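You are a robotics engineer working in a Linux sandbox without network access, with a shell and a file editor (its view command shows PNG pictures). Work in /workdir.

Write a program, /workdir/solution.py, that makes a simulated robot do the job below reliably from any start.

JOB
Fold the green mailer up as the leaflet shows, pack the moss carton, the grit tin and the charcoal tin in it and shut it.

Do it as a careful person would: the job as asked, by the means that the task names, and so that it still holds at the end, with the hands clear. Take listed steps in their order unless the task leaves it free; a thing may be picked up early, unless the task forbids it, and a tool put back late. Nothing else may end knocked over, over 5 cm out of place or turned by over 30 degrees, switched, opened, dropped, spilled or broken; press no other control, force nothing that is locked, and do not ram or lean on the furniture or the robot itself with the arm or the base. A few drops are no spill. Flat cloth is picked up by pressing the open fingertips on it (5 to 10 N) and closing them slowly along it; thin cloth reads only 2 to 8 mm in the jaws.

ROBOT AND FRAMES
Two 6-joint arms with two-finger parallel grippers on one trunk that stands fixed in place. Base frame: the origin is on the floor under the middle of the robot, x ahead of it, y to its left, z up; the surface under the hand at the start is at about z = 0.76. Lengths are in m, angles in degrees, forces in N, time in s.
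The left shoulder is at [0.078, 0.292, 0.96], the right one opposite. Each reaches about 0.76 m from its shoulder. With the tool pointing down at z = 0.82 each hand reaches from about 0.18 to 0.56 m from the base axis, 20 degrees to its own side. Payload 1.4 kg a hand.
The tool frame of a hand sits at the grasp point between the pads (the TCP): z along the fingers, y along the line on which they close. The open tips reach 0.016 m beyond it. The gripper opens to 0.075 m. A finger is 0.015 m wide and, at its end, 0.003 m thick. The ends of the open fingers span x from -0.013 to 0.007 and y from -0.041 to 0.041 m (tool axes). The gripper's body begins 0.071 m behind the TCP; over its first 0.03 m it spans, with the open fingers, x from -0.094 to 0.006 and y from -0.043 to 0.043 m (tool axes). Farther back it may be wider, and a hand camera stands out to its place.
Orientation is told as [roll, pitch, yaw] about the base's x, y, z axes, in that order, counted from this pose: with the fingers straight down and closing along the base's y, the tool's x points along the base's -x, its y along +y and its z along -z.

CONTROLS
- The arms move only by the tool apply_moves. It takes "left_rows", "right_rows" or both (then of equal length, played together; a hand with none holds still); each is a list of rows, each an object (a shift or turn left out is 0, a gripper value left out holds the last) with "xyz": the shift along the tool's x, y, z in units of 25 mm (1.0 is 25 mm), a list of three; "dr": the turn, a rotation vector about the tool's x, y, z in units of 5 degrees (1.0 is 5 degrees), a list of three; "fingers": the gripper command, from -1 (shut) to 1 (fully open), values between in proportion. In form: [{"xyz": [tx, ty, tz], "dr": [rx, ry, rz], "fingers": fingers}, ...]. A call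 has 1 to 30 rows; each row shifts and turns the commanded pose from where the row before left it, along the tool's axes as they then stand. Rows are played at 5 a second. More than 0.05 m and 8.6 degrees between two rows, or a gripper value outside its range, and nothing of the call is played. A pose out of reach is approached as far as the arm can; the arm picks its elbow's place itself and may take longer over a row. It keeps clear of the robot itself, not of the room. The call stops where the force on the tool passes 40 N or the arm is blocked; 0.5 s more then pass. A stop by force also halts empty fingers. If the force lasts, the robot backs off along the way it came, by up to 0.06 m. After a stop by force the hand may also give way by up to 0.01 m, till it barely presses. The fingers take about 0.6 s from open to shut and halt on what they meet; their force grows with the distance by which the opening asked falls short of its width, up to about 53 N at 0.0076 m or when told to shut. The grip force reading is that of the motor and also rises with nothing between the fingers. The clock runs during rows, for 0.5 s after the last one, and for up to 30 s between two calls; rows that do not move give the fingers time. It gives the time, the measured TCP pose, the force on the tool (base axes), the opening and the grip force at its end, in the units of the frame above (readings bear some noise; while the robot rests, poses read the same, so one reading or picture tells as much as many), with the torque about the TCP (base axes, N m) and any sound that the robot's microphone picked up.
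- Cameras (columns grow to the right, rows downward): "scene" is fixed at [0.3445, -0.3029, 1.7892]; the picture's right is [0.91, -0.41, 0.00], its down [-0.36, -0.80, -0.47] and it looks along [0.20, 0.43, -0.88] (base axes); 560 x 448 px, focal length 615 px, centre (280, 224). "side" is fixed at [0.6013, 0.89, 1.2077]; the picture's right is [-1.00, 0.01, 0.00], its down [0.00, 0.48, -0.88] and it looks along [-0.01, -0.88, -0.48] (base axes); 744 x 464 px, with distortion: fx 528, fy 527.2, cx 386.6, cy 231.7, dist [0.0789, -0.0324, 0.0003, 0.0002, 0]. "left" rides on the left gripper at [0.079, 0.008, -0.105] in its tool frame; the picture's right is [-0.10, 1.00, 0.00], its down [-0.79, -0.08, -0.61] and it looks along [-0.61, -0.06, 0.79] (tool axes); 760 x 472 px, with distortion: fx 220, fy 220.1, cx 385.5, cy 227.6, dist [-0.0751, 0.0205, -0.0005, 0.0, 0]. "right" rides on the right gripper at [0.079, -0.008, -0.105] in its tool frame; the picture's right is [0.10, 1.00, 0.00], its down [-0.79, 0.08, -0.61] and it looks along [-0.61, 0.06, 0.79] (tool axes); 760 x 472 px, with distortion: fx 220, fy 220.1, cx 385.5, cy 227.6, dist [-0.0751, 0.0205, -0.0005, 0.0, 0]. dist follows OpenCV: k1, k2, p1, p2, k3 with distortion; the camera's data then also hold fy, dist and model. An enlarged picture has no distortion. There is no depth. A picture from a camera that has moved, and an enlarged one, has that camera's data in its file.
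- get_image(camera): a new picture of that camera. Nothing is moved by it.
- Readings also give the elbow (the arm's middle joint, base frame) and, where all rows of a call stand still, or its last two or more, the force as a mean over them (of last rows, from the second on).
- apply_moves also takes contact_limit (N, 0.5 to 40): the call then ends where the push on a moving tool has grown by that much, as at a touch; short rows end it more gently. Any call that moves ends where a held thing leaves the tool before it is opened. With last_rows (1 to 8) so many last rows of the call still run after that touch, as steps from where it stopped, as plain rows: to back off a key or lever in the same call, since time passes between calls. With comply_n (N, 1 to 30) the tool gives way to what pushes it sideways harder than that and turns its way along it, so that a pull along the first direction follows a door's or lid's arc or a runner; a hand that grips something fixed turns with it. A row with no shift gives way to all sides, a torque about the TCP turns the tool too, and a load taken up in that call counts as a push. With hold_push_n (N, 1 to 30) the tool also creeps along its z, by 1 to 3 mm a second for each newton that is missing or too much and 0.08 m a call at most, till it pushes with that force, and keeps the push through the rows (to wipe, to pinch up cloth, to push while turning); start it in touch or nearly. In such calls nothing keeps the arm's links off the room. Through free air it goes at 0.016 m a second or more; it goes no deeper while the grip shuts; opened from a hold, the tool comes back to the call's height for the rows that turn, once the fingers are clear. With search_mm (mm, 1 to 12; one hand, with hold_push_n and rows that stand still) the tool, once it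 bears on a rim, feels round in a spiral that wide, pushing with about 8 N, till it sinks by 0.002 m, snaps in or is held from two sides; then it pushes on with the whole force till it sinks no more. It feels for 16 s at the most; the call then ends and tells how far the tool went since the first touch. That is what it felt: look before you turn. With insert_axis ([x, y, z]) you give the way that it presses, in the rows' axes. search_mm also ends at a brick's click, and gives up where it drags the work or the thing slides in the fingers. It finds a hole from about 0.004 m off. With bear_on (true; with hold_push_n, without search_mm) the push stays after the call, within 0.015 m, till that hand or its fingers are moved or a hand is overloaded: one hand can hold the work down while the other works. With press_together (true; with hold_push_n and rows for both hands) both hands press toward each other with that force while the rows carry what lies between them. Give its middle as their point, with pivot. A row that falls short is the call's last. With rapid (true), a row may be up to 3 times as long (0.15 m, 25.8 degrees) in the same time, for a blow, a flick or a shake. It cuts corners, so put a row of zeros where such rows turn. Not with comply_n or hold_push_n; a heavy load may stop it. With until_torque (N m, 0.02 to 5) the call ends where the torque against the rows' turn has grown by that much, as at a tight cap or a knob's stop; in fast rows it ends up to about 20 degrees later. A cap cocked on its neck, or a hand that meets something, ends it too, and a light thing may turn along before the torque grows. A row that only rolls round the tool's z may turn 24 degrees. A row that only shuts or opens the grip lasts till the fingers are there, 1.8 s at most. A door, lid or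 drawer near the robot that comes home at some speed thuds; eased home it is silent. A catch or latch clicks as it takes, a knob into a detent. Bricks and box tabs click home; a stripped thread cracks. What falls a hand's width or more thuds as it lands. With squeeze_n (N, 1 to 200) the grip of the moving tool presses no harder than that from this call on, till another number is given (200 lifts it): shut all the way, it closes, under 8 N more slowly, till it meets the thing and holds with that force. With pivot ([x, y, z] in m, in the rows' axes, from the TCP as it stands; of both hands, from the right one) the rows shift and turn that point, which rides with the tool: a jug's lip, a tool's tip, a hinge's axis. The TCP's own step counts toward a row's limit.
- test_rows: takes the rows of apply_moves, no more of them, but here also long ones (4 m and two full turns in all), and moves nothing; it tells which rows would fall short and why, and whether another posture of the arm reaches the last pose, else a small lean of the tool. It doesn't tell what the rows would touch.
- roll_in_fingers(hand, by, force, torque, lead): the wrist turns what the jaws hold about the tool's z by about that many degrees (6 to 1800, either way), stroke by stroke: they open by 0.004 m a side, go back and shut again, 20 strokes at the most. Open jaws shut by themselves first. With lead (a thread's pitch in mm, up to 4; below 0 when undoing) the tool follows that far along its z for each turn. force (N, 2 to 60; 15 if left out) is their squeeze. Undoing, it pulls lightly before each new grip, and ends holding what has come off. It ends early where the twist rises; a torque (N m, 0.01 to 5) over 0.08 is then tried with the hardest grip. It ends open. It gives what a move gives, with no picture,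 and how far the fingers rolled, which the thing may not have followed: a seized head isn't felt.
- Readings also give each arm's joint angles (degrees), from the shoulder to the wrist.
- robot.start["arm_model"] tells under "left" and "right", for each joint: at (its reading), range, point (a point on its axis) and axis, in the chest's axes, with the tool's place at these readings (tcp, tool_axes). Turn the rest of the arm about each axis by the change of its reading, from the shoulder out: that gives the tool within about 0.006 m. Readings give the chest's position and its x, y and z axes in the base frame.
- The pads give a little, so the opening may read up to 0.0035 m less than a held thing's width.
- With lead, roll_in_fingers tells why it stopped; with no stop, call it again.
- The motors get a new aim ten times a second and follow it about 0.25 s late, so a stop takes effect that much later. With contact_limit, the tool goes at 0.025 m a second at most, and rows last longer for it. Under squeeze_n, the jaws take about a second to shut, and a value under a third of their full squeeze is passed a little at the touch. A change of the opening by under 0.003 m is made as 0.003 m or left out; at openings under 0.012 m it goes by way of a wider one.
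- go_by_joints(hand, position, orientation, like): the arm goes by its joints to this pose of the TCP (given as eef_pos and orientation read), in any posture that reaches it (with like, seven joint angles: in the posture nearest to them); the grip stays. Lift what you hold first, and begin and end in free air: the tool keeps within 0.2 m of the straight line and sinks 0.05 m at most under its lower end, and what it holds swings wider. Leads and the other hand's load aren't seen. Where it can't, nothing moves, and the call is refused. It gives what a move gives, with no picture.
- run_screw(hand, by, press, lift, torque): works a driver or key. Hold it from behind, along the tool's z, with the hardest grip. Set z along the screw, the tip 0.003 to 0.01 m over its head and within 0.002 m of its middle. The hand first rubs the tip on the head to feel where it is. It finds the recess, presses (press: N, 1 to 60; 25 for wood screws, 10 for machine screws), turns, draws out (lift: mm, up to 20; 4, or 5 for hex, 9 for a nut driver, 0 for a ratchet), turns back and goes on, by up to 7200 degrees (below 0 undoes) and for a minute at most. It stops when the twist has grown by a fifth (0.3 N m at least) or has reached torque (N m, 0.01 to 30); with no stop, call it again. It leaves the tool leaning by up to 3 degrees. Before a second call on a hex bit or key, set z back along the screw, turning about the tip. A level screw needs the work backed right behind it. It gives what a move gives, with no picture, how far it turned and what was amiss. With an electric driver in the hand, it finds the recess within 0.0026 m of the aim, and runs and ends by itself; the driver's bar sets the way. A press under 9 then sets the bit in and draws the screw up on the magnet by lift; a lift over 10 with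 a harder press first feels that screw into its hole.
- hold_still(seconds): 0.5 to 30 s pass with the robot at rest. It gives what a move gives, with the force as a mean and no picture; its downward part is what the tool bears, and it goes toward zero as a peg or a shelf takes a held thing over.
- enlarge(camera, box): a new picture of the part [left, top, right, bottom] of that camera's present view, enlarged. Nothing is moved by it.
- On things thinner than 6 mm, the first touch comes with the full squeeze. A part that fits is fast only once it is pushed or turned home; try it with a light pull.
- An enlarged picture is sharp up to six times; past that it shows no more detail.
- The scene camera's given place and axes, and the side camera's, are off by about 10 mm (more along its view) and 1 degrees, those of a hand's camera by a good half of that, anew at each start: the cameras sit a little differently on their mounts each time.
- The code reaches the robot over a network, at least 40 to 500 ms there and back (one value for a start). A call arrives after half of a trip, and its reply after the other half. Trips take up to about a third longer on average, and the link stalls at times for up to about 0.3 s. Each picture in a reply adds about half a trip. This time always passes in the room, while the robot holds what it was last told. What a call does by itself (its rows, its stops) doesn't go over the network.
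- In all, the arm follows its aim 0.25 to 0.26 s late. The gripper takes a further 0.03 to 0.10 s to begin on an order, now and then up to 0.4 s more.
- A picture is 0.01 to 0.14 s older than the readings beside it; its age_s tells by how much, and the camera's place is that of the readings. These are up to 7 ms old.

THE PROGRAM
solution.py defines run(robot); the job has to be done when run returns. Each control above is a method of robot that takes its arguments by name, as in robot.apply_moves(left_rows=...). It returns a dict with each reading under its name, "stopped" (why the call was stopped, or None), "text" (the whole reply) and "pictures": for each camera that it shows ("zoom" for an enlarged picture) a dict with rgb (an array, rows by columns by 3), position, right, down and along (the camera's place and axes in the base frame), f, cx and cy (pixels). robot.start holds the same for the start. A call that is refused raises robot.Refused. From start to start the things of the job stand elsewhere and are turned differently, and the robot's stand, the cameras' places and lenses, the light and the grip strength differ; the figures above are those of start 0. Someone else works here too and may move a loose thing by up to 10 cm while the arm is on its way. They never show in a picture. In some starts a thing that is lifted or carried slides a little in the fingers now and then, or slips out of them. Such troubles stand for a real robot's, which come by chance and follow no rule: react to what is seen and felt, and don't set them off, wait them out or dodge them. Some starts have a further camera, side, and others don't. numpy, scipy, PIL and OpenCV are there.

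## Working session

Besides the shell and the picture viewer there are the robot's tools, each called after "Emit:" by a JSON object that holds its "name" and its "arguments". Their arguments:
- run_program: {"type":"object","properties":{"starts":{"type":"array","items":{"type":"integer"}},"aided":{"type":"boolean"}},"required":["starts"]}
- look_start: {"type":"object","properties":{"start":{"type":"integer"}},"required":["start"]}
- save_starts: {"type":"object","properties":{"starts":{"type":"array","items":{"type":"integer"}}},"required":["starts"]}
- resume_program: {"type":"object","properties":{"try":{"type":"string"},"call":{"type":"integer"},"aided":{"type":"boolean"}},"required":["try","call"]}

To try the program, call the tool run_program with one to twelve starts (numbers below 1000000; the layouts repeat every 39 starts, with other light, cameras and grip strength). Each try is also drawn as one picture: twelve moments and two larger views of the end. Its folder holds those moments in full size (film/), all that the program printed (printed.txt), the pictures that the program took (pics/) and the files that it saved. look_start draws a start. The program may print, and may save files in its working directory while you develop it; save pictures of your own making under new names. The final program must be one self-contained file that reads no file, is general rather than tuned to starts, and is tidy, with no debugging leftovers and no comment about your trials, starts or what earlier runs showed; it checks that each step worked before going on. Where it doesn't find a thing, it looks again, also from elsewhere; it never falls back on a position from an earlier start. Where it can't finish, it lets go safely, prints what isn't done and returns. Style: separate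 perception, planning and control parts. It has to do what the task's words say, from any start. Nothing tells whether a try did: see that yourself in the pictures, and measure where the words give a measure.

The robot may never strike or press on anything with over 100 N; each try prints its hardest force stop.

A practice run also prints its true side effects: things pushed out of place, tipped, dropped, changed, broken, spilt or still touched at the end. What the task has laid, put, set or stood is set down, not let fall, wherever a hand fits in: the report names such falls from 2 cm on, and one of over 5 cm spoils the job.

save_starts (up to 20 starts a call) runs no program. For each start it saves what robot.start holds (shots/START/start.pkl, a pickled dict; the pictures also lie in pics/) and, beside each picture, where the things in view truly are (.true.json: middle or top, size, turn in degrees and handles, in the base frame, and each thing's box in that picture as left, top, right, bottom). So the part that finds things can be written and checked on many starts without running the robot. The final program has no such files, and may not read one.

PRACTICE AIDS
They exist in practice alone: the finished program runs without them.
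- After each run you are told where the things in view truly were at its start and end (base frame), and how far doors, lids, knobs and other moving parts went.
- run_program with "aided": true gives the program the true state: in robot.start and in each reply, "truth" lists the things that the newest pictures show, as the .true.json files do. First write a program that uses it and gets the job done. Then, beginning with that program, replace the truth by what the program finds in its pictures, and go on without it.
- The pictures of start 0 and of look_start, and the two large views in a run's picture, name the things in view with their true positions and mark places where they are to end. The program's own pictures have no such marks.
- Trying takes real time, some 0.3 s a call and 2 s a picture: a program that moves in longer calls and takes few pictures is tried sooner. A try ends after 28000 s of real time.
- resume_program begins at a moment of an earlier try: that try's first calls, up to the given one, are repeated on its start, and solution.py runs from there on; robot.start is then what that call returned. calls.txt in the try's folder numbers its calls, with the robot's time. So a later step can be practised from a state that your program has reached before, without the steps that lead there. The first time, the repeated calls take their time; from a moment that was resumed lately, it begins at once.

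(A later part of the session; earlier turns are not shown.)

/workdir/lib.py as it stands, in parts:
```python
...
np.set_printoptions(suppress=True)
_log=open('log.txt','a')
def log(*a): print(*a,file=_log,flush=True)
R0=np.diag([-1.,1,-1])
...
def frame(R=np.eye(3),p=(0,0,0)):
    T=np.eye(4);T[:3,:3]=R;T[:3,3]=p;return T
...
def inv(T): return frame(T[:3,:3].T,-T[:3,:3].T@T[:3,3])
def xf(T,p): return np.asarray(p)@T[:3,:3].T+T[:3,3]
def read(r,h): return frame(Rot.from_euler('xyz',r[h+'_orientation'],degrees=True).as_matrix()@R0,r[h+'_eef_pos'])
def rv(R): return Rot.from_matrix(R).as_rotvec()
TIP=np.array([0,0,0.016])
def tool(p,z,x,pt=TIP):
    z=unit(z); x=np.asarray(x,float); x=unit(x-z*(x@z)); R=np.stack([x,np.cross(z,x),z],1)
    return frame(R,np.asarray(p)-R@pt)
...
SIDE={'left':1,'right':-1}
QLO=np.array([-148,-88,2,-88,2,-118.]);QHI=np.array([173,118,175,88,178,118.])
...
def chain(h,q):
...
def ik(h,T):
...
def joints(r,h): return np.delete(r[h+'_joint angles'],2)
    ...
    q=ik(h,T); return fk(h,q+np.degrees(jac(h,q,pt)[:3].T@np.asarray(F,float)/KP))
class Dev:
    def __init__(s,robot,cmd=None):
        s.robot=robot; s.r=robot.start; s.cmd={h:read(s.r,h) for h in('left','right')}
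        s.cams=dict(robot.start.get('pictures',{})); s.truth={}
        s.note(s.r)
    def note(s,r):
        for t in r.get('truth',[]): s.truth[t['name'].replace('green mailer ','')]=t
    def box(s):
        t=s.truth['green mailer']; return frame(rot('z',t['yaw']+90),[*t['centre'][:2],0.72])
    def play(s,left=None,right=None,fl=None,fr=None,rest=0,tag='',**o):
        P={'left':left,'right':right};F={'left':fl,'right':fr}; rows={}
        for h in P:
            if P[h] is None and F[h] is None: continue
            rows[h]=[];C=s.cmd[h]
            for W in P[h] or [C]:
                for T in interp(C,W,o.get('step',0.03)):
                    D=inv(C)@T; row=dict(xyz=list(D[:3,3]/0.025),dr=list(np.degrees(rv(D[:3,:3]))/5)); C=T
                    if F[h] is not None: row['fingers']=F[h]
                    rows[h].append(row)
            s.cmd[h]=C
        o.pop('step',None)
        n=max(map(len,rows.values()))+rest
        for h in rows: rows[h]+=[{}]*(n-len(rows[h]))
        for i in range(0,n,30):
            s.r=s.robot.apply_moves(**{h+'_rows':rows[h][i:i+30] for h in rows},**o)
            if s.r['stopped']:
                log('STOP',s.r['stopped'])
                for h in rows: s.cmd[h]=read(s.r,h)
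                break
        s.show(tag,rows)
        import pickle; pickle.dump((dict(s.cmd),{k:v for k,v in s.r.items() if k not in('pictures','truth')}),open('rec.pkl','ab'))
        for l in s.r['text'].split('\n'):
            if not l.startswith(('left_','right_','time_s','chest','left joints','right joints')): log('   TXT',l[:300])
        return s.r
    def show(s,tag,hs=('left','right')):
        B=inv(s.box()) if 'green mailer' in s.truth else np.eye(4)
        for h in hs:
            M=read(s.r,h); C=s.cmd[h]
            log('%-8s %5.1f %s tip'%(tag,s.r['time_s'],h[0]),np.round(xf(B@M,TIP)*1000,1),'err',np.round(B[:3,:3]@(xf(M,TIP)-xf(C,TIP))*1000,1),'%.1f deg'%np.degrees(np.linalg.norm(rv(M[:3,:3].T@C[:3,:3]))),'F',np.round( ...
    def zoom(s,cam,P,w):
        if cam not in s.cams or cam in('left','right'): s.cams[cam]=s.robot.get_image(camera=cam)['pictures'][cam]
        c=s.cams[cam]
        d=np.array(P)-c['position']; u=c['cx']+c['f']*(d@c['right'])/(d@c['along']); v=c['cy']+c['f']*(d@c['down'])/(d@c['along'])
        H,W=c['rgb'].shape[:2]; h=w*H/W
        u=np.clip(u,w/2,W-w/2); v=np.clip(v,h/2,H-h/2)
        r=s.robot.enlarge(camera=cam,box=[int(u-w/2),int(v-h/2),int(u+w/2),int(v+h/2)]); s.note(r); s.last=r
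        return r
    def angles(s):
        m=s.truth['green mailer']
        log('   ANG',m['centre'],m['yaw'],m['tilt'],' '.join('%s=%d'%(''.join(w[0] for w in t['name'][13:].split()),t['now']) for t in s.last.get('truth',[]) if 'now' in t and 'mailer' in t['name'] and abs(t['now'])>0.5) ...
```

View /workdir/v/a.png

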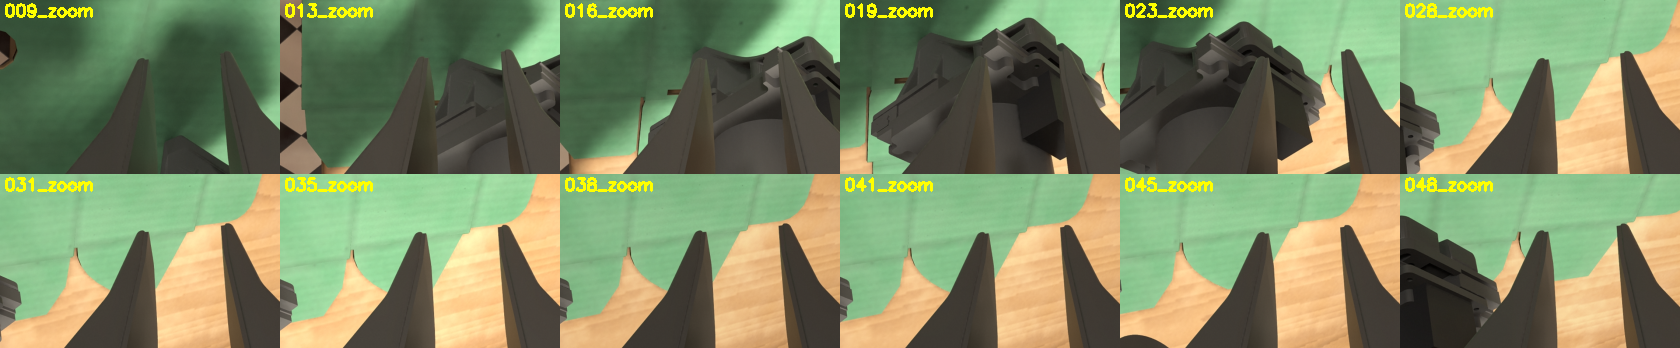

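```bash
cd /workdir; python3 - <<'E'
s=open('lib.py').read()
s=s.replace("class Dev:",'''def beads(a,b,r,n,r2=None):
    return np.c_[np.linspace(a,b,n),np.linspace(r,r2 or r,n)]
ARM=[(1,beads([.08,0,.96],[.08,0,1.224],.042,6)),
     (2,np.r_[beads([.08,0,1.224],[.12,0,1.28],.045,2),beads([.16,0,1.284],[.29,0,1.284],.036,4),beads([.325,-.012,1.284],[.325,.012,1.284],.036,2)]),
     (3,np.r_[beads([.36,0,1.275],[.375,0,1.24],.032,2),beads([.375,0,1.21],[.395,0,1.21],.035,2)]),
     (4,beads([.325,0,1.21],[.325,0,1.19],.032,2))]
BODY=np.r_[beads([-.044,0,-.14],[-.044,0,-.095],.03,3),beads([-.01,0,-.122],[.06,0,-.122],.009,6),[[.085,0,-.121,.02]],[[-.083,0,-.097,.017]],
    *[beads([-.082,y,-.074],[-.007,y,-.074],.016,4) for y in(-.027,0,.027)]]
FINGER=np.array([[x,y,z,r] for x,y,z,r in [(.004,1.5,14.5,1.7),(-4,1.5,14.5,1.7),(4,1.5,14.5,1.7),(4,2,6,2.3),(-4,2,6,2.3),(-12,2,6,2.3),(3,3,-4,3.3),(-8,3,-4,3.3),(-19,3,-4,3.3),(1,5,-16,5),(-13,5,-16,5),(-27,5,-16,5),
  (-1,8,-30,7.5),(-19,8,-30,7.5),(-37,8,-30,7.5),(-3,11,-45,10),(-20,11,-45,10),(-37,11,-45,10),(-54,11,-47,10),(-4,12,-59,11),(-24,12,-59,11),(-44,12,-59,11),(-65,12,-58,11),(-85,12,-61,10)]][1:])/1000
def hand_balls(op):
    F=FINGER+[0,op/2,0,0]; return np.r_[F,F*[1,-1,1,1],BODY]
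def balls(h,q,op=0.):
    T,_,_,L=chain(h,q); H=hand_balls(op); out=[np.c_[xf(T,H[:,:3]),H[:,3]]]
    for i,b in ARM: out.append(np.c_[xf(L[i],b[:,:3]+[0,.3*SIDE[h],0]),b[:,3]])
    return np.vstack(out)
def gap(a,b): return (np.linalg.norm(a[:,None,:3]-b[None,:,:3],axis=2)-a[:,None,3]-b[None,:,3]).min()
def box_gap(b,lo,hi): return (np.linalg.norm(np.maximum(0,np.maximum(np.array(lo)-b[:,:3],b[:,:3]-hi)),axis=1)-b[:,3]).min()
def beam_gap(b): return box_gap(b[:-17],[-.2,-.43,.83],[.2,.43,.893])
def margin(q): return np.minimum(q-QLO,QHI-q).min()
def project(c,P):
    D=np.asarray(P)-c['position']; z=D@c['along']; x=(D@c['right'])/z; y=(D@c['down'])/z
    if 'dist' in c:
        r2=x*x+y*y; k=1+c['dist'][0]*r2+c['dist'][1]*r2*r2; x=x*k;y=y*k
    return np.stack([c['cx']+c['f']*x,c['cy']+c.get('fy',c['f'])*y],-1),z
class Dev:''',1)
open('lib.py','w').write(s)
E
cat > t8.py <<'E'
exec(open('lib.py').read())
import pickle,cv2,json
def draw(c,im,bs,S=1):
    im=cv2.resize((255*(im/255.)**0.6).astype('u1'),None,fx=S,fy=S,interpolation=cv2.INTER_CUBIC)
    uv,z=project(c,bs[:,:3])
    for p,zz,r in zip(uv,z,bs[:,3]):
        if zz>0.1 and abs(p).max()<2000: cv2.circle(im,(int(p[0]*S),int(p[1]*S)),int(c['f']*r/zz*S),(255,255,0),1)
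    return im
o=[]
for s in (4,5):
    d=pickle.load(open(f'shots/{s}/start.pkl','rb')); c=d['pictures']['scene']
    o.append(draw(c,c['rgb'][:,:,::-1],np.vstack([balls(h,joints(d,h),.075) for h in SIDE]),1.4))
c=json.load(open('runs/006_start0/pics/002_zoom.json')); a=draw(c,cv2.imread('runs/006_start0/pics/002_zoom.png'),balls('left',[21.7, 25.3,115.8, -1.2, 119.1, -8.5]))
c=json.load(open('runs/005_start0/pics/018_zoom.json')); b=draw(c,cv2.imread('runs/005_start0/pics/018_zoom.png'),balls('left',ik('left',frame(R0,[.45,.5,.861])),.075))
r=np.hstack([a,b]); t=np.hstack(o); cv2.imwrite('v/a.png',np.vstack([t[:,:r.shape[1]],r]))
E
python3 t8.py
```

```text
(no output)
```

View /workdir/v/a.png

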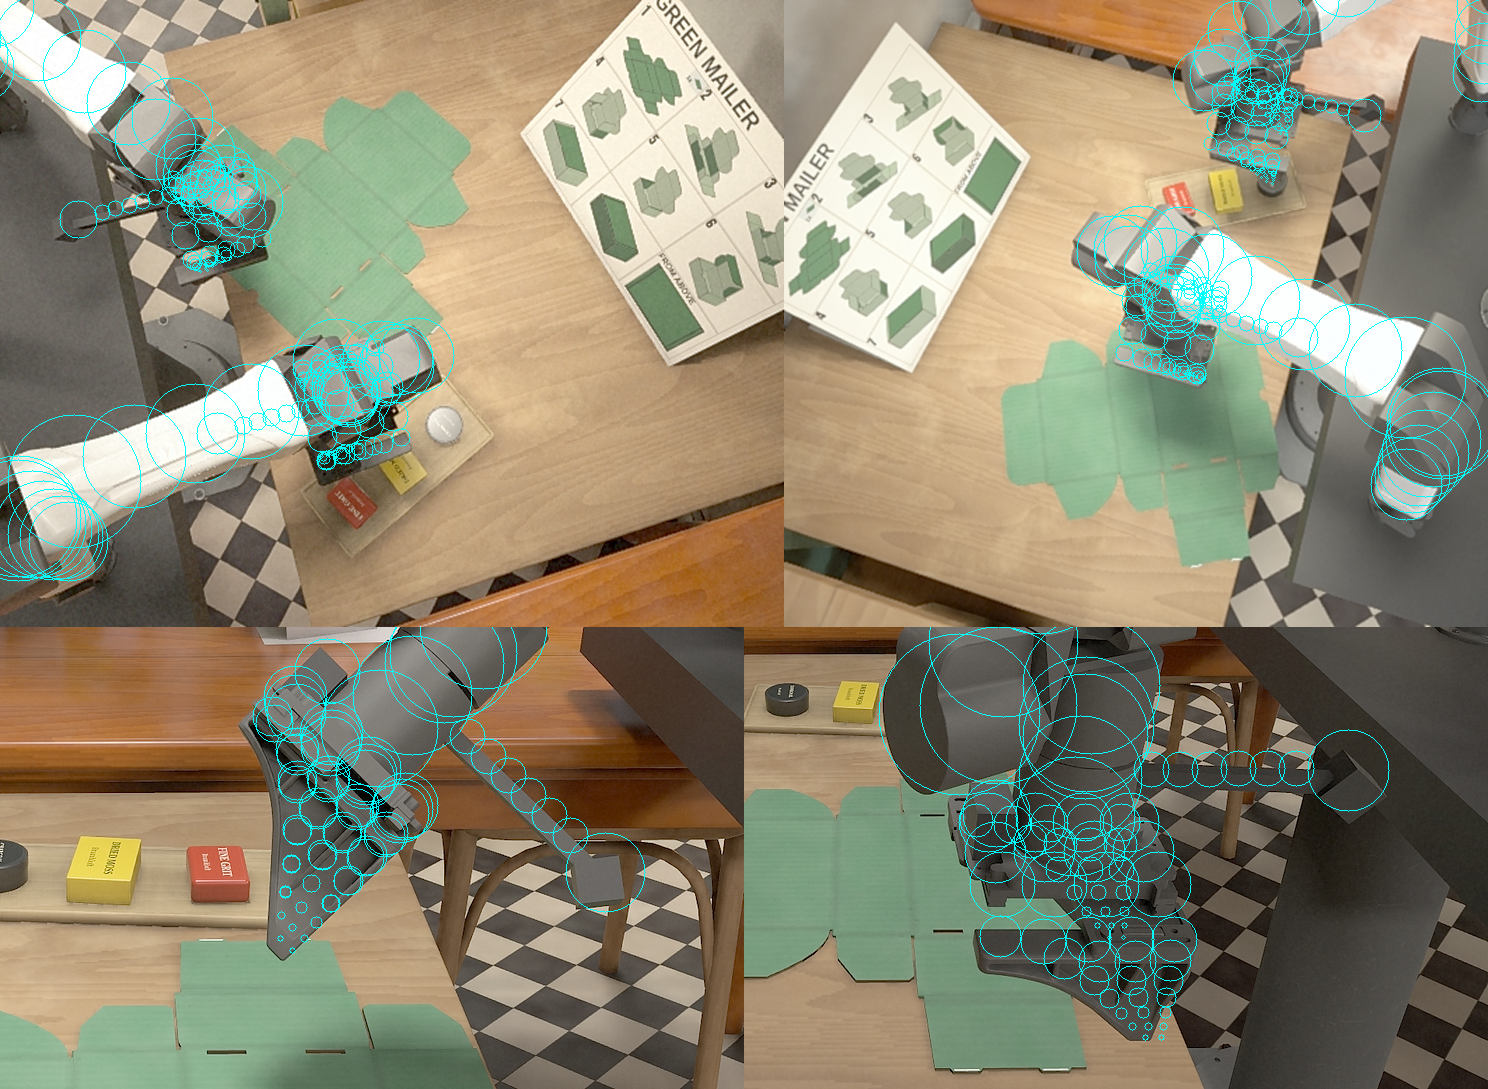

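```bash
cd /workdir; python3 - <<'E'
s=open('lib.py').read()
s=s.replace("beads([.375,0,1.21],[.395,0,1.21],.035,2)","beads([.375,0,1.21],[.40,0,1.21],.038,2)")
open('lib.py','w').write(s)
E
cat > dry.py <<'E'
import sys,pickle,json,glob,os
src=open('solution.py').read().replace("open('log.txt','a')","open('/dev/null','a')").replace("open('rec.pkl','ab')","open('/dev/null','ab')")
exec(src)
s0=int(sys.argv[1])
st=pickle.load(open(f'shots/{s0}/start.pkl','rb'))
st['truth']=[t for f in glob.glob(f'shots/{s0}/pics/*.true.json') for t in json.load(open(f))['things']]
_loaded=loaded; REST={}
def loaded(h,T,F,pt=TIP):
    C=_loaded(h,T,F,pt); REST[h]=(C,T); return C
class Fake:
    def __init__(s): s.start=st; s.c={h:read(st,h) for h in SIDE}; s.op={h:.075 for h in SIDE}; s.n=0
    def act(s,h):
        if h in REST and np.abs(REST[h][0]-s.c[h]).max()<1e-5: return REST[h][1]
        return s.c[h]
    def rep(s):
        r=dict(time_s=s.n,stopped=None,text='',truth=st['truth'],pictures=st['pictures'])
        for h in SIDE:
            T=s.act(h); r[h+'_eef_pos']=T[:3,3]; r[h+'_orientation']=Rot.from_matrix(T[:3,:3]@R0.T).as_euler('xyz',degrees=True); r[h+'_wrist_force']=[0,0,0]; r[h+'_opening']=s.op[h]
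        return r
    def apply_moves(s,left_rows=None,right_rows=None,**o):
        s.n+=1; R={'left':left_rows,'right':right_rows}; w={}
        for i in range(len(left_rows or right_rows)):
            bs={};ba={}
            for h in SIDE:
                if R[h]:
                    row=R[h][i]; s.c[h]=s.c[h]@frame(Rot.from_rotvec(np.radians(5*np.array(row.get('dr',[0,0,0.])))).as_matrix(),.025*np.array(row.get('xyz',[0,0,0.])))
                    if 'fingers' in row: s.op[h]=(row['fingers']+1)*.0375
                q=ik(h,s.c[h])
                if q is None: w[h+' unreachable']=0; continue
                w[h[0]+'lim']=min(w.get(h[0]+'lim',99),margin(q))
                bs[h]=balls(h,q,s.op[h]); ba[h]=balls(h,ik(h,s.act(h)),s.op[h]); w[h[0]+'beam']=min(w.get(h[0]+'beam',999),1000*beam_gap(bs[h]))
                w[h[0]+'maxy']=max(w.get(h[0]+'maxy',-999),1000*(ba[h][:-17,1]+ba[h][:-17,3]).max())
            if len(bs)==2: w['arms']=min(w.get('arms',999),1000*gap(*bs.values()),1000*gap(*ba.values()))
        bad={k:round(v) for k,v in w.items() if 'unreach' in k or (k=='lmaxy' and v>430) or ('maxy' not in k and v<(5 if 'lim' in k else 30))}
        if bad: print('call',s.n,bad,{h:np.round(ik(h,s.c[h])) for h in SIDE if R[h] and ik(h,s.c[h]) is not None})
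        return s.rep()
    def __getattr__(s,n): return lambda **k: s.rep()
run(Fake())
E
cat > exp.py <<'E'
def run(robot):
    d=Dev(robot); B=d.box()
    T=lambda p,z,x,pt=TIP: B@tool(np.array(p)/1000,z,x,pt)
    W=lambda F: B[:3,:3]@np.array(F,float)
    zr=[0.05,0.6,-1]; xr=[-1,-0.7,0]
    d.play(right=[T([25,-30,60],zr,xr)],left=[T([-140,100,200],[0,0,-1],[-0.2,1,0])],fl=-0.5,fr=-1,rest=2)
    d.play(right=[T([25,-30,0],zr,xr)],rest=2,step=0.01)
    d.play(right=[loaded('right',read(d.r,'right'),[-2,0,-18])],rest=2,step=0.01)
    pt=np.array([0,-(0.0094+0.003),0.016])
    def look():
        p=xf(read(d.r,'left'),pt); d.zoom('left',p,110); d.angles(); log('     pt',np.round(1000*xf(inv(B),p),1))
    for u,v,tilt in ((-120,30,18),):
        z=[np.sin(np.radians(tilt)),0,-np.cos(np.radians(tilt))]; x=[0,1,0]
        P=lambda uu,h: T([uu,v,h],z,x,pt)
        d.play(left=[P(u-14,60),P(u-14,10)],rest=2)
        d.play(left=[P(u-14,-5)],rest=3,step=0.005,tag='touch'); look()
        h0=1000*xf(inv(B)@read(d.r,'left'),pt)[2]
        for f in (0,2,5,9):
            d.play(left=[loaded('left',P(u-4,h0),W([f,0,-0.5]),pt)],rest=2,tag='x%d'%f,step=0.005); look()
        u=1000*xf(inv(B)@read(d.r,'left'),pt)[0]
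        for h,fz in ((0,1),(0,3),(2,3),(5,3),(10,3),(20,3)):
            d.play(left=[loaded('left',P(u+h/5,h0+h),W([9,0,fz]),pt)],rest=2,tag='h%d'%h,step=0.002); look()
        d.play(left=[P(u-20,30),P(u-20,80)],rest=2); look()
E
./mk; python3 dry.py 9
```

```text
call 1 {'lbeam': 25, 'rbeam': 25} {'left': array([ 25.,   3., 111.,  65.,  90., -55.]), 'right': array([36., 69., 44., 46., 67., 10.])}
call 2 {'lbeam': 25, 'rbeam': 25} {'right': array([36., 74., 47., 37., 67., 10.])}
call 3 {'lbeam': 25, 'rbeam': 25} {'right': array([36., 81., 51., 45., 73.,  9.])}
call 4 {'lbeam': 25, 'rbeam': 25} {'left': array([ 42.,  26., 137.,   3., 102., -50.])}
call 5 {'lbeam': 25, 'rbeam': 25} {'left': array([ 42.,  30., 137.,  -1., 102., -50.])}
call 6 {'lbeam': 25, 'rbeam': 25} {'left': array([ 41.,  31., 136.,  -0., 101., -52.])}
call 7 {'lbeam': 25, 'rbeam': 25} {'left': array([ 41.,  30., 135.,  -2., 102., -52.])}
call 8 {'lbeam': 25, 'rbeam': 25} {'left': array([ 40.,  30., 134.,  -5., 104., -53.])}
call 9 {'lbeam': 25, 'rbeam': 25} {'left': array([ 40.,  29., 133., -10., 106., -54.])}
call 10 {'lbeam': 25, 'rbeam': 25} {'left': array([ 40.,  29., 133., -10., 107., -54.])}
call 11 {'lbeam': 25, 'rbeam': 25} {'left': array([ 40.,  29., 133., -10., 108., -54.])}
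call 12 {'lbeam': 25, 'rbeam': 25} {'left': array([ 40.,  28., 133., -10., 108., -54.])}
call 13 {'lbeam': 25, 'rbeam': 25} {'left': array([ 40.,  28., 133.,  -9., 108., -54.])}
call 14 {'lbeam': 25, 'rbeam': 25} {'left': array([ 40.,  27., 132.,  -8., 107., -54.])}
call 15 {'lbeam': 25, 'rbeam': 25} {'left': array([ 39.,  25., 132.,  -5., 107., -55.])}
call 16 {'lbeam': 25, 'rbeam': 25} {'left': array([ 43.,  11., 135.,  20., 102., -49.])}
```

```bash
cd /workdir; python3 - <<'E'
s=open('lib.py').read()
s=s.replace("""    for i,b in ARM: out.append""","""    for i,b in ARM[::-1]: out.append""").replace("b[:-17]","b[:-6]")
open('lib.py','w').write(s)
E
sed -i 's/:-17/:-6/g' dry.py; ./mk; python3 dry.py 9
```

```text
(no output)
```

Emit:
{"name": "run_program", "arguments": {"starts": [9], "aided": true}}

```text
start 9: the program ran to its end; ended at 35 s after 40 calls; force stops 0; side effects: refill is still touched; picture: runs/014_start9/film.png
truly, at the start (base frame, m): green mailer middle [0.448, 0.122, 0.721], turned -91.0 degrees; moss carton middle [0.462, -0.236, 0.736], turned 67.0 degrees; green mailer inside top [0.452, 0.122, 0.723], turned -91.0 degrees; grit tin middle [0.385, -0.208, 0.735], turned 75.0 degrees; charcoal tin middle [0.539, -0.264, 0.736], turned 74.0 degrees; green mailer right front ear middle [0.358, 0.009, 0.721], turned to -0.0 degrees (shut 90.0, open 0.0); green mailer front wall middle [0.359, 0.124, 0.721], turned to 0.0 degrees (shut 90.0, open 0.0); green mailer right outer wall middle [0.445, -0.004, 0.721], turned to -0.0 degrees (shut 90.0, open 0.0); green mailer right wall top middle [0.445, -0.039, 0.721], turned to 0.0 degrees (shut 90.0, open 0.0); green mailer right inner wall middle [0.444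, -0.075, 0.721], turned to 0.0 degrees (shut 90.0, open 0.0); green mailer left front ear middle [0.363, 0.239, 0.721], turned to -0.0 degrees (shut 90.0, open 0.0); green mailer right back ear middle [0.533, 0.005, 0.721], turned to 0.0 degrees (shut 90.0, open 0.0); green mailer back wall middle [0.537, 0.12, 0.721], turned to -0.0 degrees (shut 90.0, open 0.0); green mailer left outer wall middle [0.451, 0.248, 0.721], turned to -0.0 degrees (shut 90.0, open 0.0); green mailer left wall top middle [0.452, 0.284, 0.721], turned to 0.0 degrees (shut 90.0, open 0.0); goods tray middle [0.462, -0.236, 0.725], turned 70.0 degrees
truly, at the end (base frame, m): green mailer middle [0.449, 0.123, 0.721], turned -91.0 degrees; moss carton middle [0.462, -0.236, 0.736], turned 67.0 degrees; green mailer inside top [0.453, 0.123, 0.723], turned -91.0 degrees; grit tin middle [0.385, -0.208, 0.735], turned 75.0 degrees; charcoal tin middle [0.539, -0.264, 0.736], turned 74.0 degrees; green mailer back wall middle [0.538, 0.121, 0.721], turned to 0.0 degrees (shut 90.0, open 0.0); green mailer right outer wall middle [0.446, -0.003, 0.721], turned to 0.0 degrees (shut 90.0, open 0.0); green mailer right back ear middle [0.534, 0.006, 0.721], turned to 0.0 degrees (shut 90.0, open 0.0); green mailer front wall middle [0.36, 0.125, 0.721], turned to 0.0 degrees (shut 90.0, open 0.0); green mailer right wall top middle [0.445, -0.039, 0.722], turned to -0.0 degrees (shut 90.0, open 0.0); green mailer right front ear middle [0.359, 0.01, 0.722], turned to 0.0 degrees (shut 90.0, open 0.0); green mailer left front ear middle [0.364, 0.24, 0.722], turned to -0.0 degrees (shut 90.0, open 0.0); green mailer lid middle [0.625, 0.119, 0.722], turned to -0.0 degrees (shut 90.0, open 0.0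); green mailer right inner wall middle [0.444, -0.074, 0.722], turned to -0.0 degrees (shut 90.0, open 0.0); green mailer right lid wing middle [0.623, 0.013, 0.721], turned to 0.0 degrees (shut 90.0, open 0.0); green mailer left back ear middle [0.539, 0.236, 0.722], turned to 0.0 degrees (shut 90.0, open 0.0)
truly, parts that move: green mailer right front ear turns from 90 (shut) to 0 (open) degrees: -0 at the start, -0 to -0 on the way, 0 at the end; green mailer front wall turns from 90 (shut) to 0 (open) degrees: 0 at the start, 0 to 0 on the way, 0 at the end; green mailer right outer wall turns from 90 (shut) to 0 (open) degrees: -0 at the start, -0 to -0 on the way, 0 at the end; green mailer right wall top turns from 90 (shut) to 0 (open) degrees: 0 at the start, 0 to 0 on the way, -0 at the end; green mailer right inner wall turns from 90 (shut) to 0 (open) degrees: 0 at the start, 0 to 0 on the way, -0 at the end; green mailer left front ear turns from 90 (shut) to 0 (open) degrees: -0 at the start, -0 to -0 on the way, -0 at the end; green mailer right back ear turns from 90 (shut) to 0 (open) degrees: 0 at the start, 0 to 0 on the way, 0 at the end; green mailer back wall turns from 90 (shut) to 0 (open) degrees: -0 at the start, -0 to -0 on the way, 0 at the end
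```

```bash
cd /workdir; ./pp
```

```text
runs/014_start9 3.6 l F [ 0.7 -1.1 0.4] op 0.019 3.6 r F [-7.3 -4.7 0.3] op 0.0 5.8 r F [-3.3 -2.3 1.9] op 0.0 9.1 r F [ 0.7 -0.1 16.5] op 0.0 11.7 l F [0.1 0. 1.1] op 0.019 touch 13.7 l F [-0. 0. 1.] op 0.019 ANG [0.449, 0.123, 0.721] -91.0 0 pt [-133.2 29.6 -4.1]
 x0 15.2 l F [-2.5 0.7 1.4] op 0.019 ANG [0.449, 0.123, 0.721] -91.0 0 pt [-128. 30.4 -4.8]
 x2 17.2 l F [-3.1 -0.2 2. ] op 0.0192 ANG [0.449, 0.123, 0.721] -91.0 0 pt [-127.7 29.8 -4.6]
 x5 19.4 l F [-5. -1. 0.1] op 0.0195 ANG [0.449, 0.123, 0.721] -91.0 0 pt [-126.8 29.1 -4.7]
 x9 21.9 l F [-10. 0.3 -1.4] op 0.0197 ANG [0.449, 0.123, 0.721] -91.0 0 pt [-125.8 28.1 -4.6]
 h0 23.5 l F [-8.6 -1.8 -1.2] op 0.0197 ANG [0.449, 0.123, 0.721] -91.0 0 pt [-125.8 28. -4.6]
 h0 25.2 l F [-8.7 1. -5.9] op 0.0197 ANG [0.449, 0.123, 0.721] -91.0 0 pt [-125.7 27.8 -4.5]
 h2 26.8 l F [-8.6 -0.4 -7. ] op 0.0199 ANG [0.449, 0.123, 0.721] -91.0 0 pt [-125.7 27.9 -4.4]
 h5 28.4 l F [-1.2 -0.4 -3.3] op 0.019 ANG [0.449, 0.123, 0.721] -91.0 0 pt [-60.7 6.5 33.5]
 h10 30.1 l F [-0.1 -0.8 -1.6] op 0.019 ANG [0.449, 0.123, 0.721] -91.0 0 pt [-59.2 6.8 37.6]
 h20 32.5 l F [-0.1 -0.3 -1.5] op 0.019 ANG [0.449, 0.123, 0.721] -91.0 0 pt [-57.3 7.6 49.1]
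 34.8 l F [ 0.6 -0.5 -1.5] op 0.019 ANG [0.449, 0.123, 0.721] -91.0 0 pt [-147. 31.8 78.3]
```

View /workdir/v/a.png

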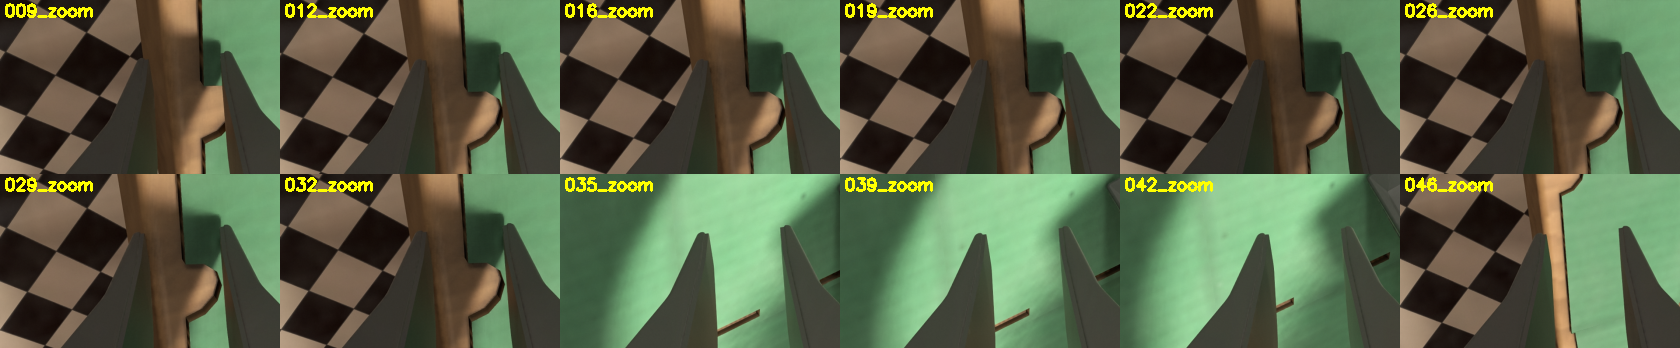

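```bash
cd /workdir && ls && cat lib.py
```

```text
__pycache__
dry.py
exp.py
lib.py
log.txt
mk
mont.py
pics
pp
pr
runs
shots
solution.py
start0
t1.py
t2.py
t3.py
t4.py
t5.py
t6.py
t7.py
t8.py
v
import numpy as np
from scipy.spatial.transform import Rotation as Rot
np.set_printoptions(suppress=True)
_log=open('log.txt','a')
def log(*a): print(*a,file=_log,flush=True)
R0=np.diag([-1.,1,-1])
def unit(v):
    v=np.asarray(v,float); return v/np.linalg.norm(v)
def frame(R=np.eye(3),p=(0,0,0)):
    T=np.eye(4);T[:3,:3]=R;T[:3,3]=p;return T
def rot(axis,deg):
    if isinstance(axis,str): axis=np.eye(3)['xyz'.index(axis)]
    return Rot.from_rotvec(unit(axis)*np.radians(deg)).as_matrix()
def inv(T): return frame(T[:3,:3].T,-T[:3,:3].T@T[:3,3])
def xf(T,p): return np.asarray(p)@T[:3,:3].T+T[:3,3]
def read(r,h): return frame(Rot.from_euler('xyz',r[h+'_orientation'],degrees=True).as_matrix()@R0,r[h+'_eef_pos'])
def rv(R): return Rot.from_matrix(R).as_rotvec()
TIP=np.array([0,0,0.016])
def tool(p,z,x,pt=TIP):
    z=unit(z); x=np.asarray(x,float); x=unit(x-z*(x@z)); R=np.stack([x,np.cross(z,x),z],1)
    return frame(R,np.asarray(p)-R@pt)
def interp(A,B,step=0.03,ang=8,n=None):
    w=rv(A[:3,:3].T@B[:3,:3]); d=B[:3,3]-A[:3,3]
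    n=n or int(max(1,np.ceil(np.linalg.norm(d)/step),np.ceil(np.degrees(np.linalg.norm(w))/ang)))
    return [frame(A[:3,:3]@Rot.from_rotvec(w*i/n).as_matrix(),A[:3,3]+d*i/n) for i in range(1,n+1)]
SIDE={'left':1,'right':-1}
QLO=np.array([-148,-88,2,-88,2,-118.]);QHI=np.array([173,118,175,88,178,118.])
QREF=np.array([0,0,90,90,90,0.])
def chain(h,q):
    s=SIDE[h]; y=0.3*s
    P=np.array([[.06,y,.9191],[.08,y,.96],[.08,y,1.224],[.325,y,1.284],[.325,y,1.21],[.325,y,1.21]])
    A=np.array([[0,0,-s],[0,1,0],[0,1,0],[0,1,0],[s,0,0],[0,0,s]],float)
    Rs=Rot.from_rotvec(A*np.radians(np.asarray(q)-QREF)[:,None]).as_matrix()
    G=np.eye(4);links=[]
    for i in range(6):
        G=G@frame(Rs[i],P[i]-Rs[i]@P[i]); links.append(G); P[i]=xf(G,P[i]);A[i]=G[:3,:3]@A[i]
    return G@frame(R0,[.281,y,1.0437]),P,A,links
def fk(h,q): return chain(h,q)[0]
def jac(h,q,pt=np.zeros(3)):
    T,P,A,_=chain(h,q); return np.vstack([np.cross(A,xf(T,pt)-P).T,A.T])
def ik(h,T):
    s=SIDE[h]; W=xf(T,[-.044,0,-.1663])-[.06,.3*s,.96]
    az=np.arctan2(W[1],W[0]); Rz=rot('z',np.degrees(az)); R=Rz.T@T[:3,:3]; z=R[:,2]
    pitch=np.arctan2(-z[0],-z[2]); roll=np.arcsin(np.clip(z[1],-1,1))
    L=(rot('y',np.degrees(pitch))@rot('x',np.degrees(roll))).T@R@R0.T
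    spin=np.arctan2(L[1,0],L[0,0])
    r=np.hypot(W[0],W[1])-.02+.074*np.sin(pitch); e=W[2]+.074*np.cos(pitch)
    a,b=.264,np.hypot(.245,.06); c=(r*r+e*e-a*a-b*b)/(2*a*b)
    if abs(c)>1: return None
    bend=np.arccos(c); q2=np.arctan2(r,e)-np.arctan2(b*np.sin(bend),a+b*c); q3=bend+np.arctan2(.06,.245)
    return np.degrees([-s*az,q2,q3,np.pi+pitch-q2-q3,np.pi/2+s*roll,s*spin])
def joints(r,h): return np.delete(r[h+'_joint angles'],2)
KP=np.array([80,80,80,10,10,10.])
def loaded(h,T,F,pt=TIP):
    """command that rests at T while the point pt pushes on the world with F"""
    q=ik(h,T); return fk(h,q+np.degrees(jac(h,q,pt)[:3].T@np.asarray(F,float)/KP))
def beads(a,b,r,n,r2=None):
    return np.c_[np.linspace(a,b,n),np.linspace(r,r2 or r,n)]
ARM=[(1,beads([.08,0,.96],[.08,0,1.224],.042,6)),
     (2,np.r_[beads([.08,0,1.224],[.12,0,1.28],.045,2),beads([.16,0,1.284],[.29,0,1.284],.036,4),beads([.325,-.012,1.284],[.325,.012,1.284],.036,2)]),
     (3,np.r_[beads([.36,0,1.275],[.375,0,1.24],.032,2),beads([.375,0,1.21],[.40,0,1.21],.038,2)]),
     (4,beads([.325,0,1.21],[.325,0,1.19],.032,2))]
BODY=np.r_[beads([-.044,0,-.14],[-.044,0,-.095],.03,3),beads([-.01,0,-.122],[.06,0,-.122],.009,6),[[.085,0,-.121,.02]],[[-.083,0,-.097,.017]],
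    *[beads([-.082,y,-.074],[-.007,y,-.074],.016,4) for y in(-.027,0,.027)]]
FINGER=np.array([[x,y,z,r] for x,y,z,r in [(.004,1.5,14.5,1.7),(-4,1.5,14.5,1.7),(4,1.5,14.5,1.7),(4,2,6,2.3),(-4,2,6,2.3),(-12,2,6,2.3),(3,3,-4,3.3),(-8,3,-4,3.3),(-19,3,-4,3.3),(1,5,-16,5),(-13,5,-16,5),(-27,5,-16,5),
  (-1,8,-30,7.5),(-19,8,-30,7.5),(-37,8,-30,7.5),(-3,11,-45,10),(-20,11,-45,10),(-37,11,-45,10),(-54,11,-47,10),(-4,12,-59,11),(-24,12,-59,11),(-44,12,-59,11),(-65,12,-58,11),(-85,12,-61,10)]][1:])/1000
def hand_balls(op):
    F=FINGER+[0,op/2,0,0]; return np.r_[F,F*[1,-1,1,1],BODY]
def balls(h,q,op=0.):
    T,_,_,L=chain(h,q); H=hand_balls(op); out=[np.c_[xf(T,H[:,:3]),H[:,3]]]
    for i,b in ARM[::-1]: out.append(np.c_[xf(L[i],b[:,:3]+[0,.3*SIDE[h],0]),b[:,3]])
    return np.vstack(out)
def gap(a,b): return (np.linalg.norm(a[:,None,:3]-b[None,:,:3],axis=2)-a[:,None,3]-b[None,:,3]).min()
def box_gap(b,lo,hi): return (np.linalg.norm(np.maximum(0,np.maximum(np.array(lo)-b[:,:3],b[:,:3]-hi)),axis=1)-b[:,3]).min()
def beam_gap(b): return box_gap(b[:-6],[-.2,-.43,.83],[.2,.43,.893])
def margin(q): return np.minimum(q-QLO,QHI-q).min()
def project(c,P):
    D=np.asarray(P)-c['position']; z=D@c['along']; x=(D@c['right'])/z; y=(D@c['down'])/z
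    if 'dist' in c:
        r2=x*x+y*y; k=1+c['dist'][0]*r2+c['dist'][1]*r2*r2; x=x*k;y=y*k
    return np.stack([c['cx']+c['f']*x,c['cy']+c.get('fy',c['f'])*y],-1),z
class Dev:
    def __init__(s,robot,cmd=None):
        s.robot=robot; s.r=robot.start; s.cmd={h:read(s.r,h) for h in('left','right')}
        s.cams=dict(robot.start.get('pictures',{})); s.truth={}
        s.note(s.r)
    def note(s,r):
        for t in r.get('truth',[]): s.truth[t['name'].replace('green mailer ','')]=t
    def box(s):
        t=s.truth['green mailer']; return frame(rot('z',t['yaw']+90),[*t['centre'][:2],0.72])
    def play(s,left=None,right=None,fl=None,fr=None,rest=0,tag='',**o):
        P={'left':left,'right':right};F={'left':fl,'right':fr}; rows={}
        for h in P:
            if P[h] is None and F[h] is None: continue
            rows[h]=[];C=s.cmd[h]
            for W in P[h] or [C]:
                for T in interp(C,W,o.get('step',0.03)):
                    D=inv(C)@T; row=dict(xyz=list(D[:3,3]/0.025),dr=list(np.degrees(rv(D[:3,:3]))/5)); C=T
                    if F[h] is not None: row['fingers']=F[h]
                    rows[h].append(row)
            s.cmd[h]=C
        o.pop('step',None)
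        n=max(map(len,rows.values()))+rest
        for h in rows: rows[h]+=[{}]*(n-len(rows[h]))
        for i in range(0,n,30):
            s.r=s.robot.apply_moves(**{h+'_rows':rows[h][i:i+30] for h in rows},**o)
            if s.r['stopped']:
                log('STOP',s.r['stopped'])
                for h in rows: s.cmd[h]=read(s.r,h)
                break
        s.show(tag,rows)
        import pickle; pickle.dump((dict(s.cmd),{k:v for k,v in s.r.items() if k not in('pictures','truth')}),open('rec.pkl','ab'))
        for l in s.r['text'].split('\n'):
            if not l.startswith(('left_','right_','time_s','chest','left joints','right joints')): log('   TXT',l[:300])
        return s.r
    def show(s,tag,hs=('left','right')):
        B=inv(s.box()) if 'green mailer' in s.truth else np.eye(4)
        for h in hs:
            M=read(s.r,h); C=s.cmd[h]
            log('%-8s %5.1f %s tip'%(tag,s.r['time_s'],h[0]),np.round(xf(B@M,TIP)*1000,1),'err',np.round(B[:3,:3]@(xf(M,TIP)-xf(C,TIP))*1000,1),'%.1f deg'%np.degrees(np.linalg.norm(rv(M[:3,:3].T@C[:3,:3]))),'F',np.round(B[:3,:3]@s.r.get(h+'_mean force',s.r[h+'_wrist_force']),1),'op',s.r[h+'_opening'])
    def zoom(s,cam,P,w):
        if cam not in s.cams or cam in('left','right'): s.cams[cam]=s.robot.get_image(camera=cam)['pictures'][cam]
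        c=s.cams[cam]
        d=np.array(P)-c['position']; u=c['cx']+c['f']*(d@c['right'])/(d@c['along']); v=c['cy']+c['f']*(d@c['down'])/(d@c['along'])
        H,W=c['rgb'].shape[:2]; h=w*H/W
        u=np.clip(u,w/2,W-w/2); v=np.clip(v,h/2,H-h/2)
        r=s.robot.enlarge(camera=cam,box=[int(u-w/2),int(v-h/2),int(u+w/2),int(v+h/2)]); s.note(r); s.last=r
        return r
    def angles(s):
        m=s.truth['green mailer']
        log('   ANG',m['centre'],m['yaw'],m['tilt'],' '.join('%s=%d'%(''.join(w[0] for w in t['name'][13:].split()),t['now']) for t in s.last.get('truth',[]) if 'now' in t and 'mailer' in t['name'] and abs(t['now'])>0.5))
```

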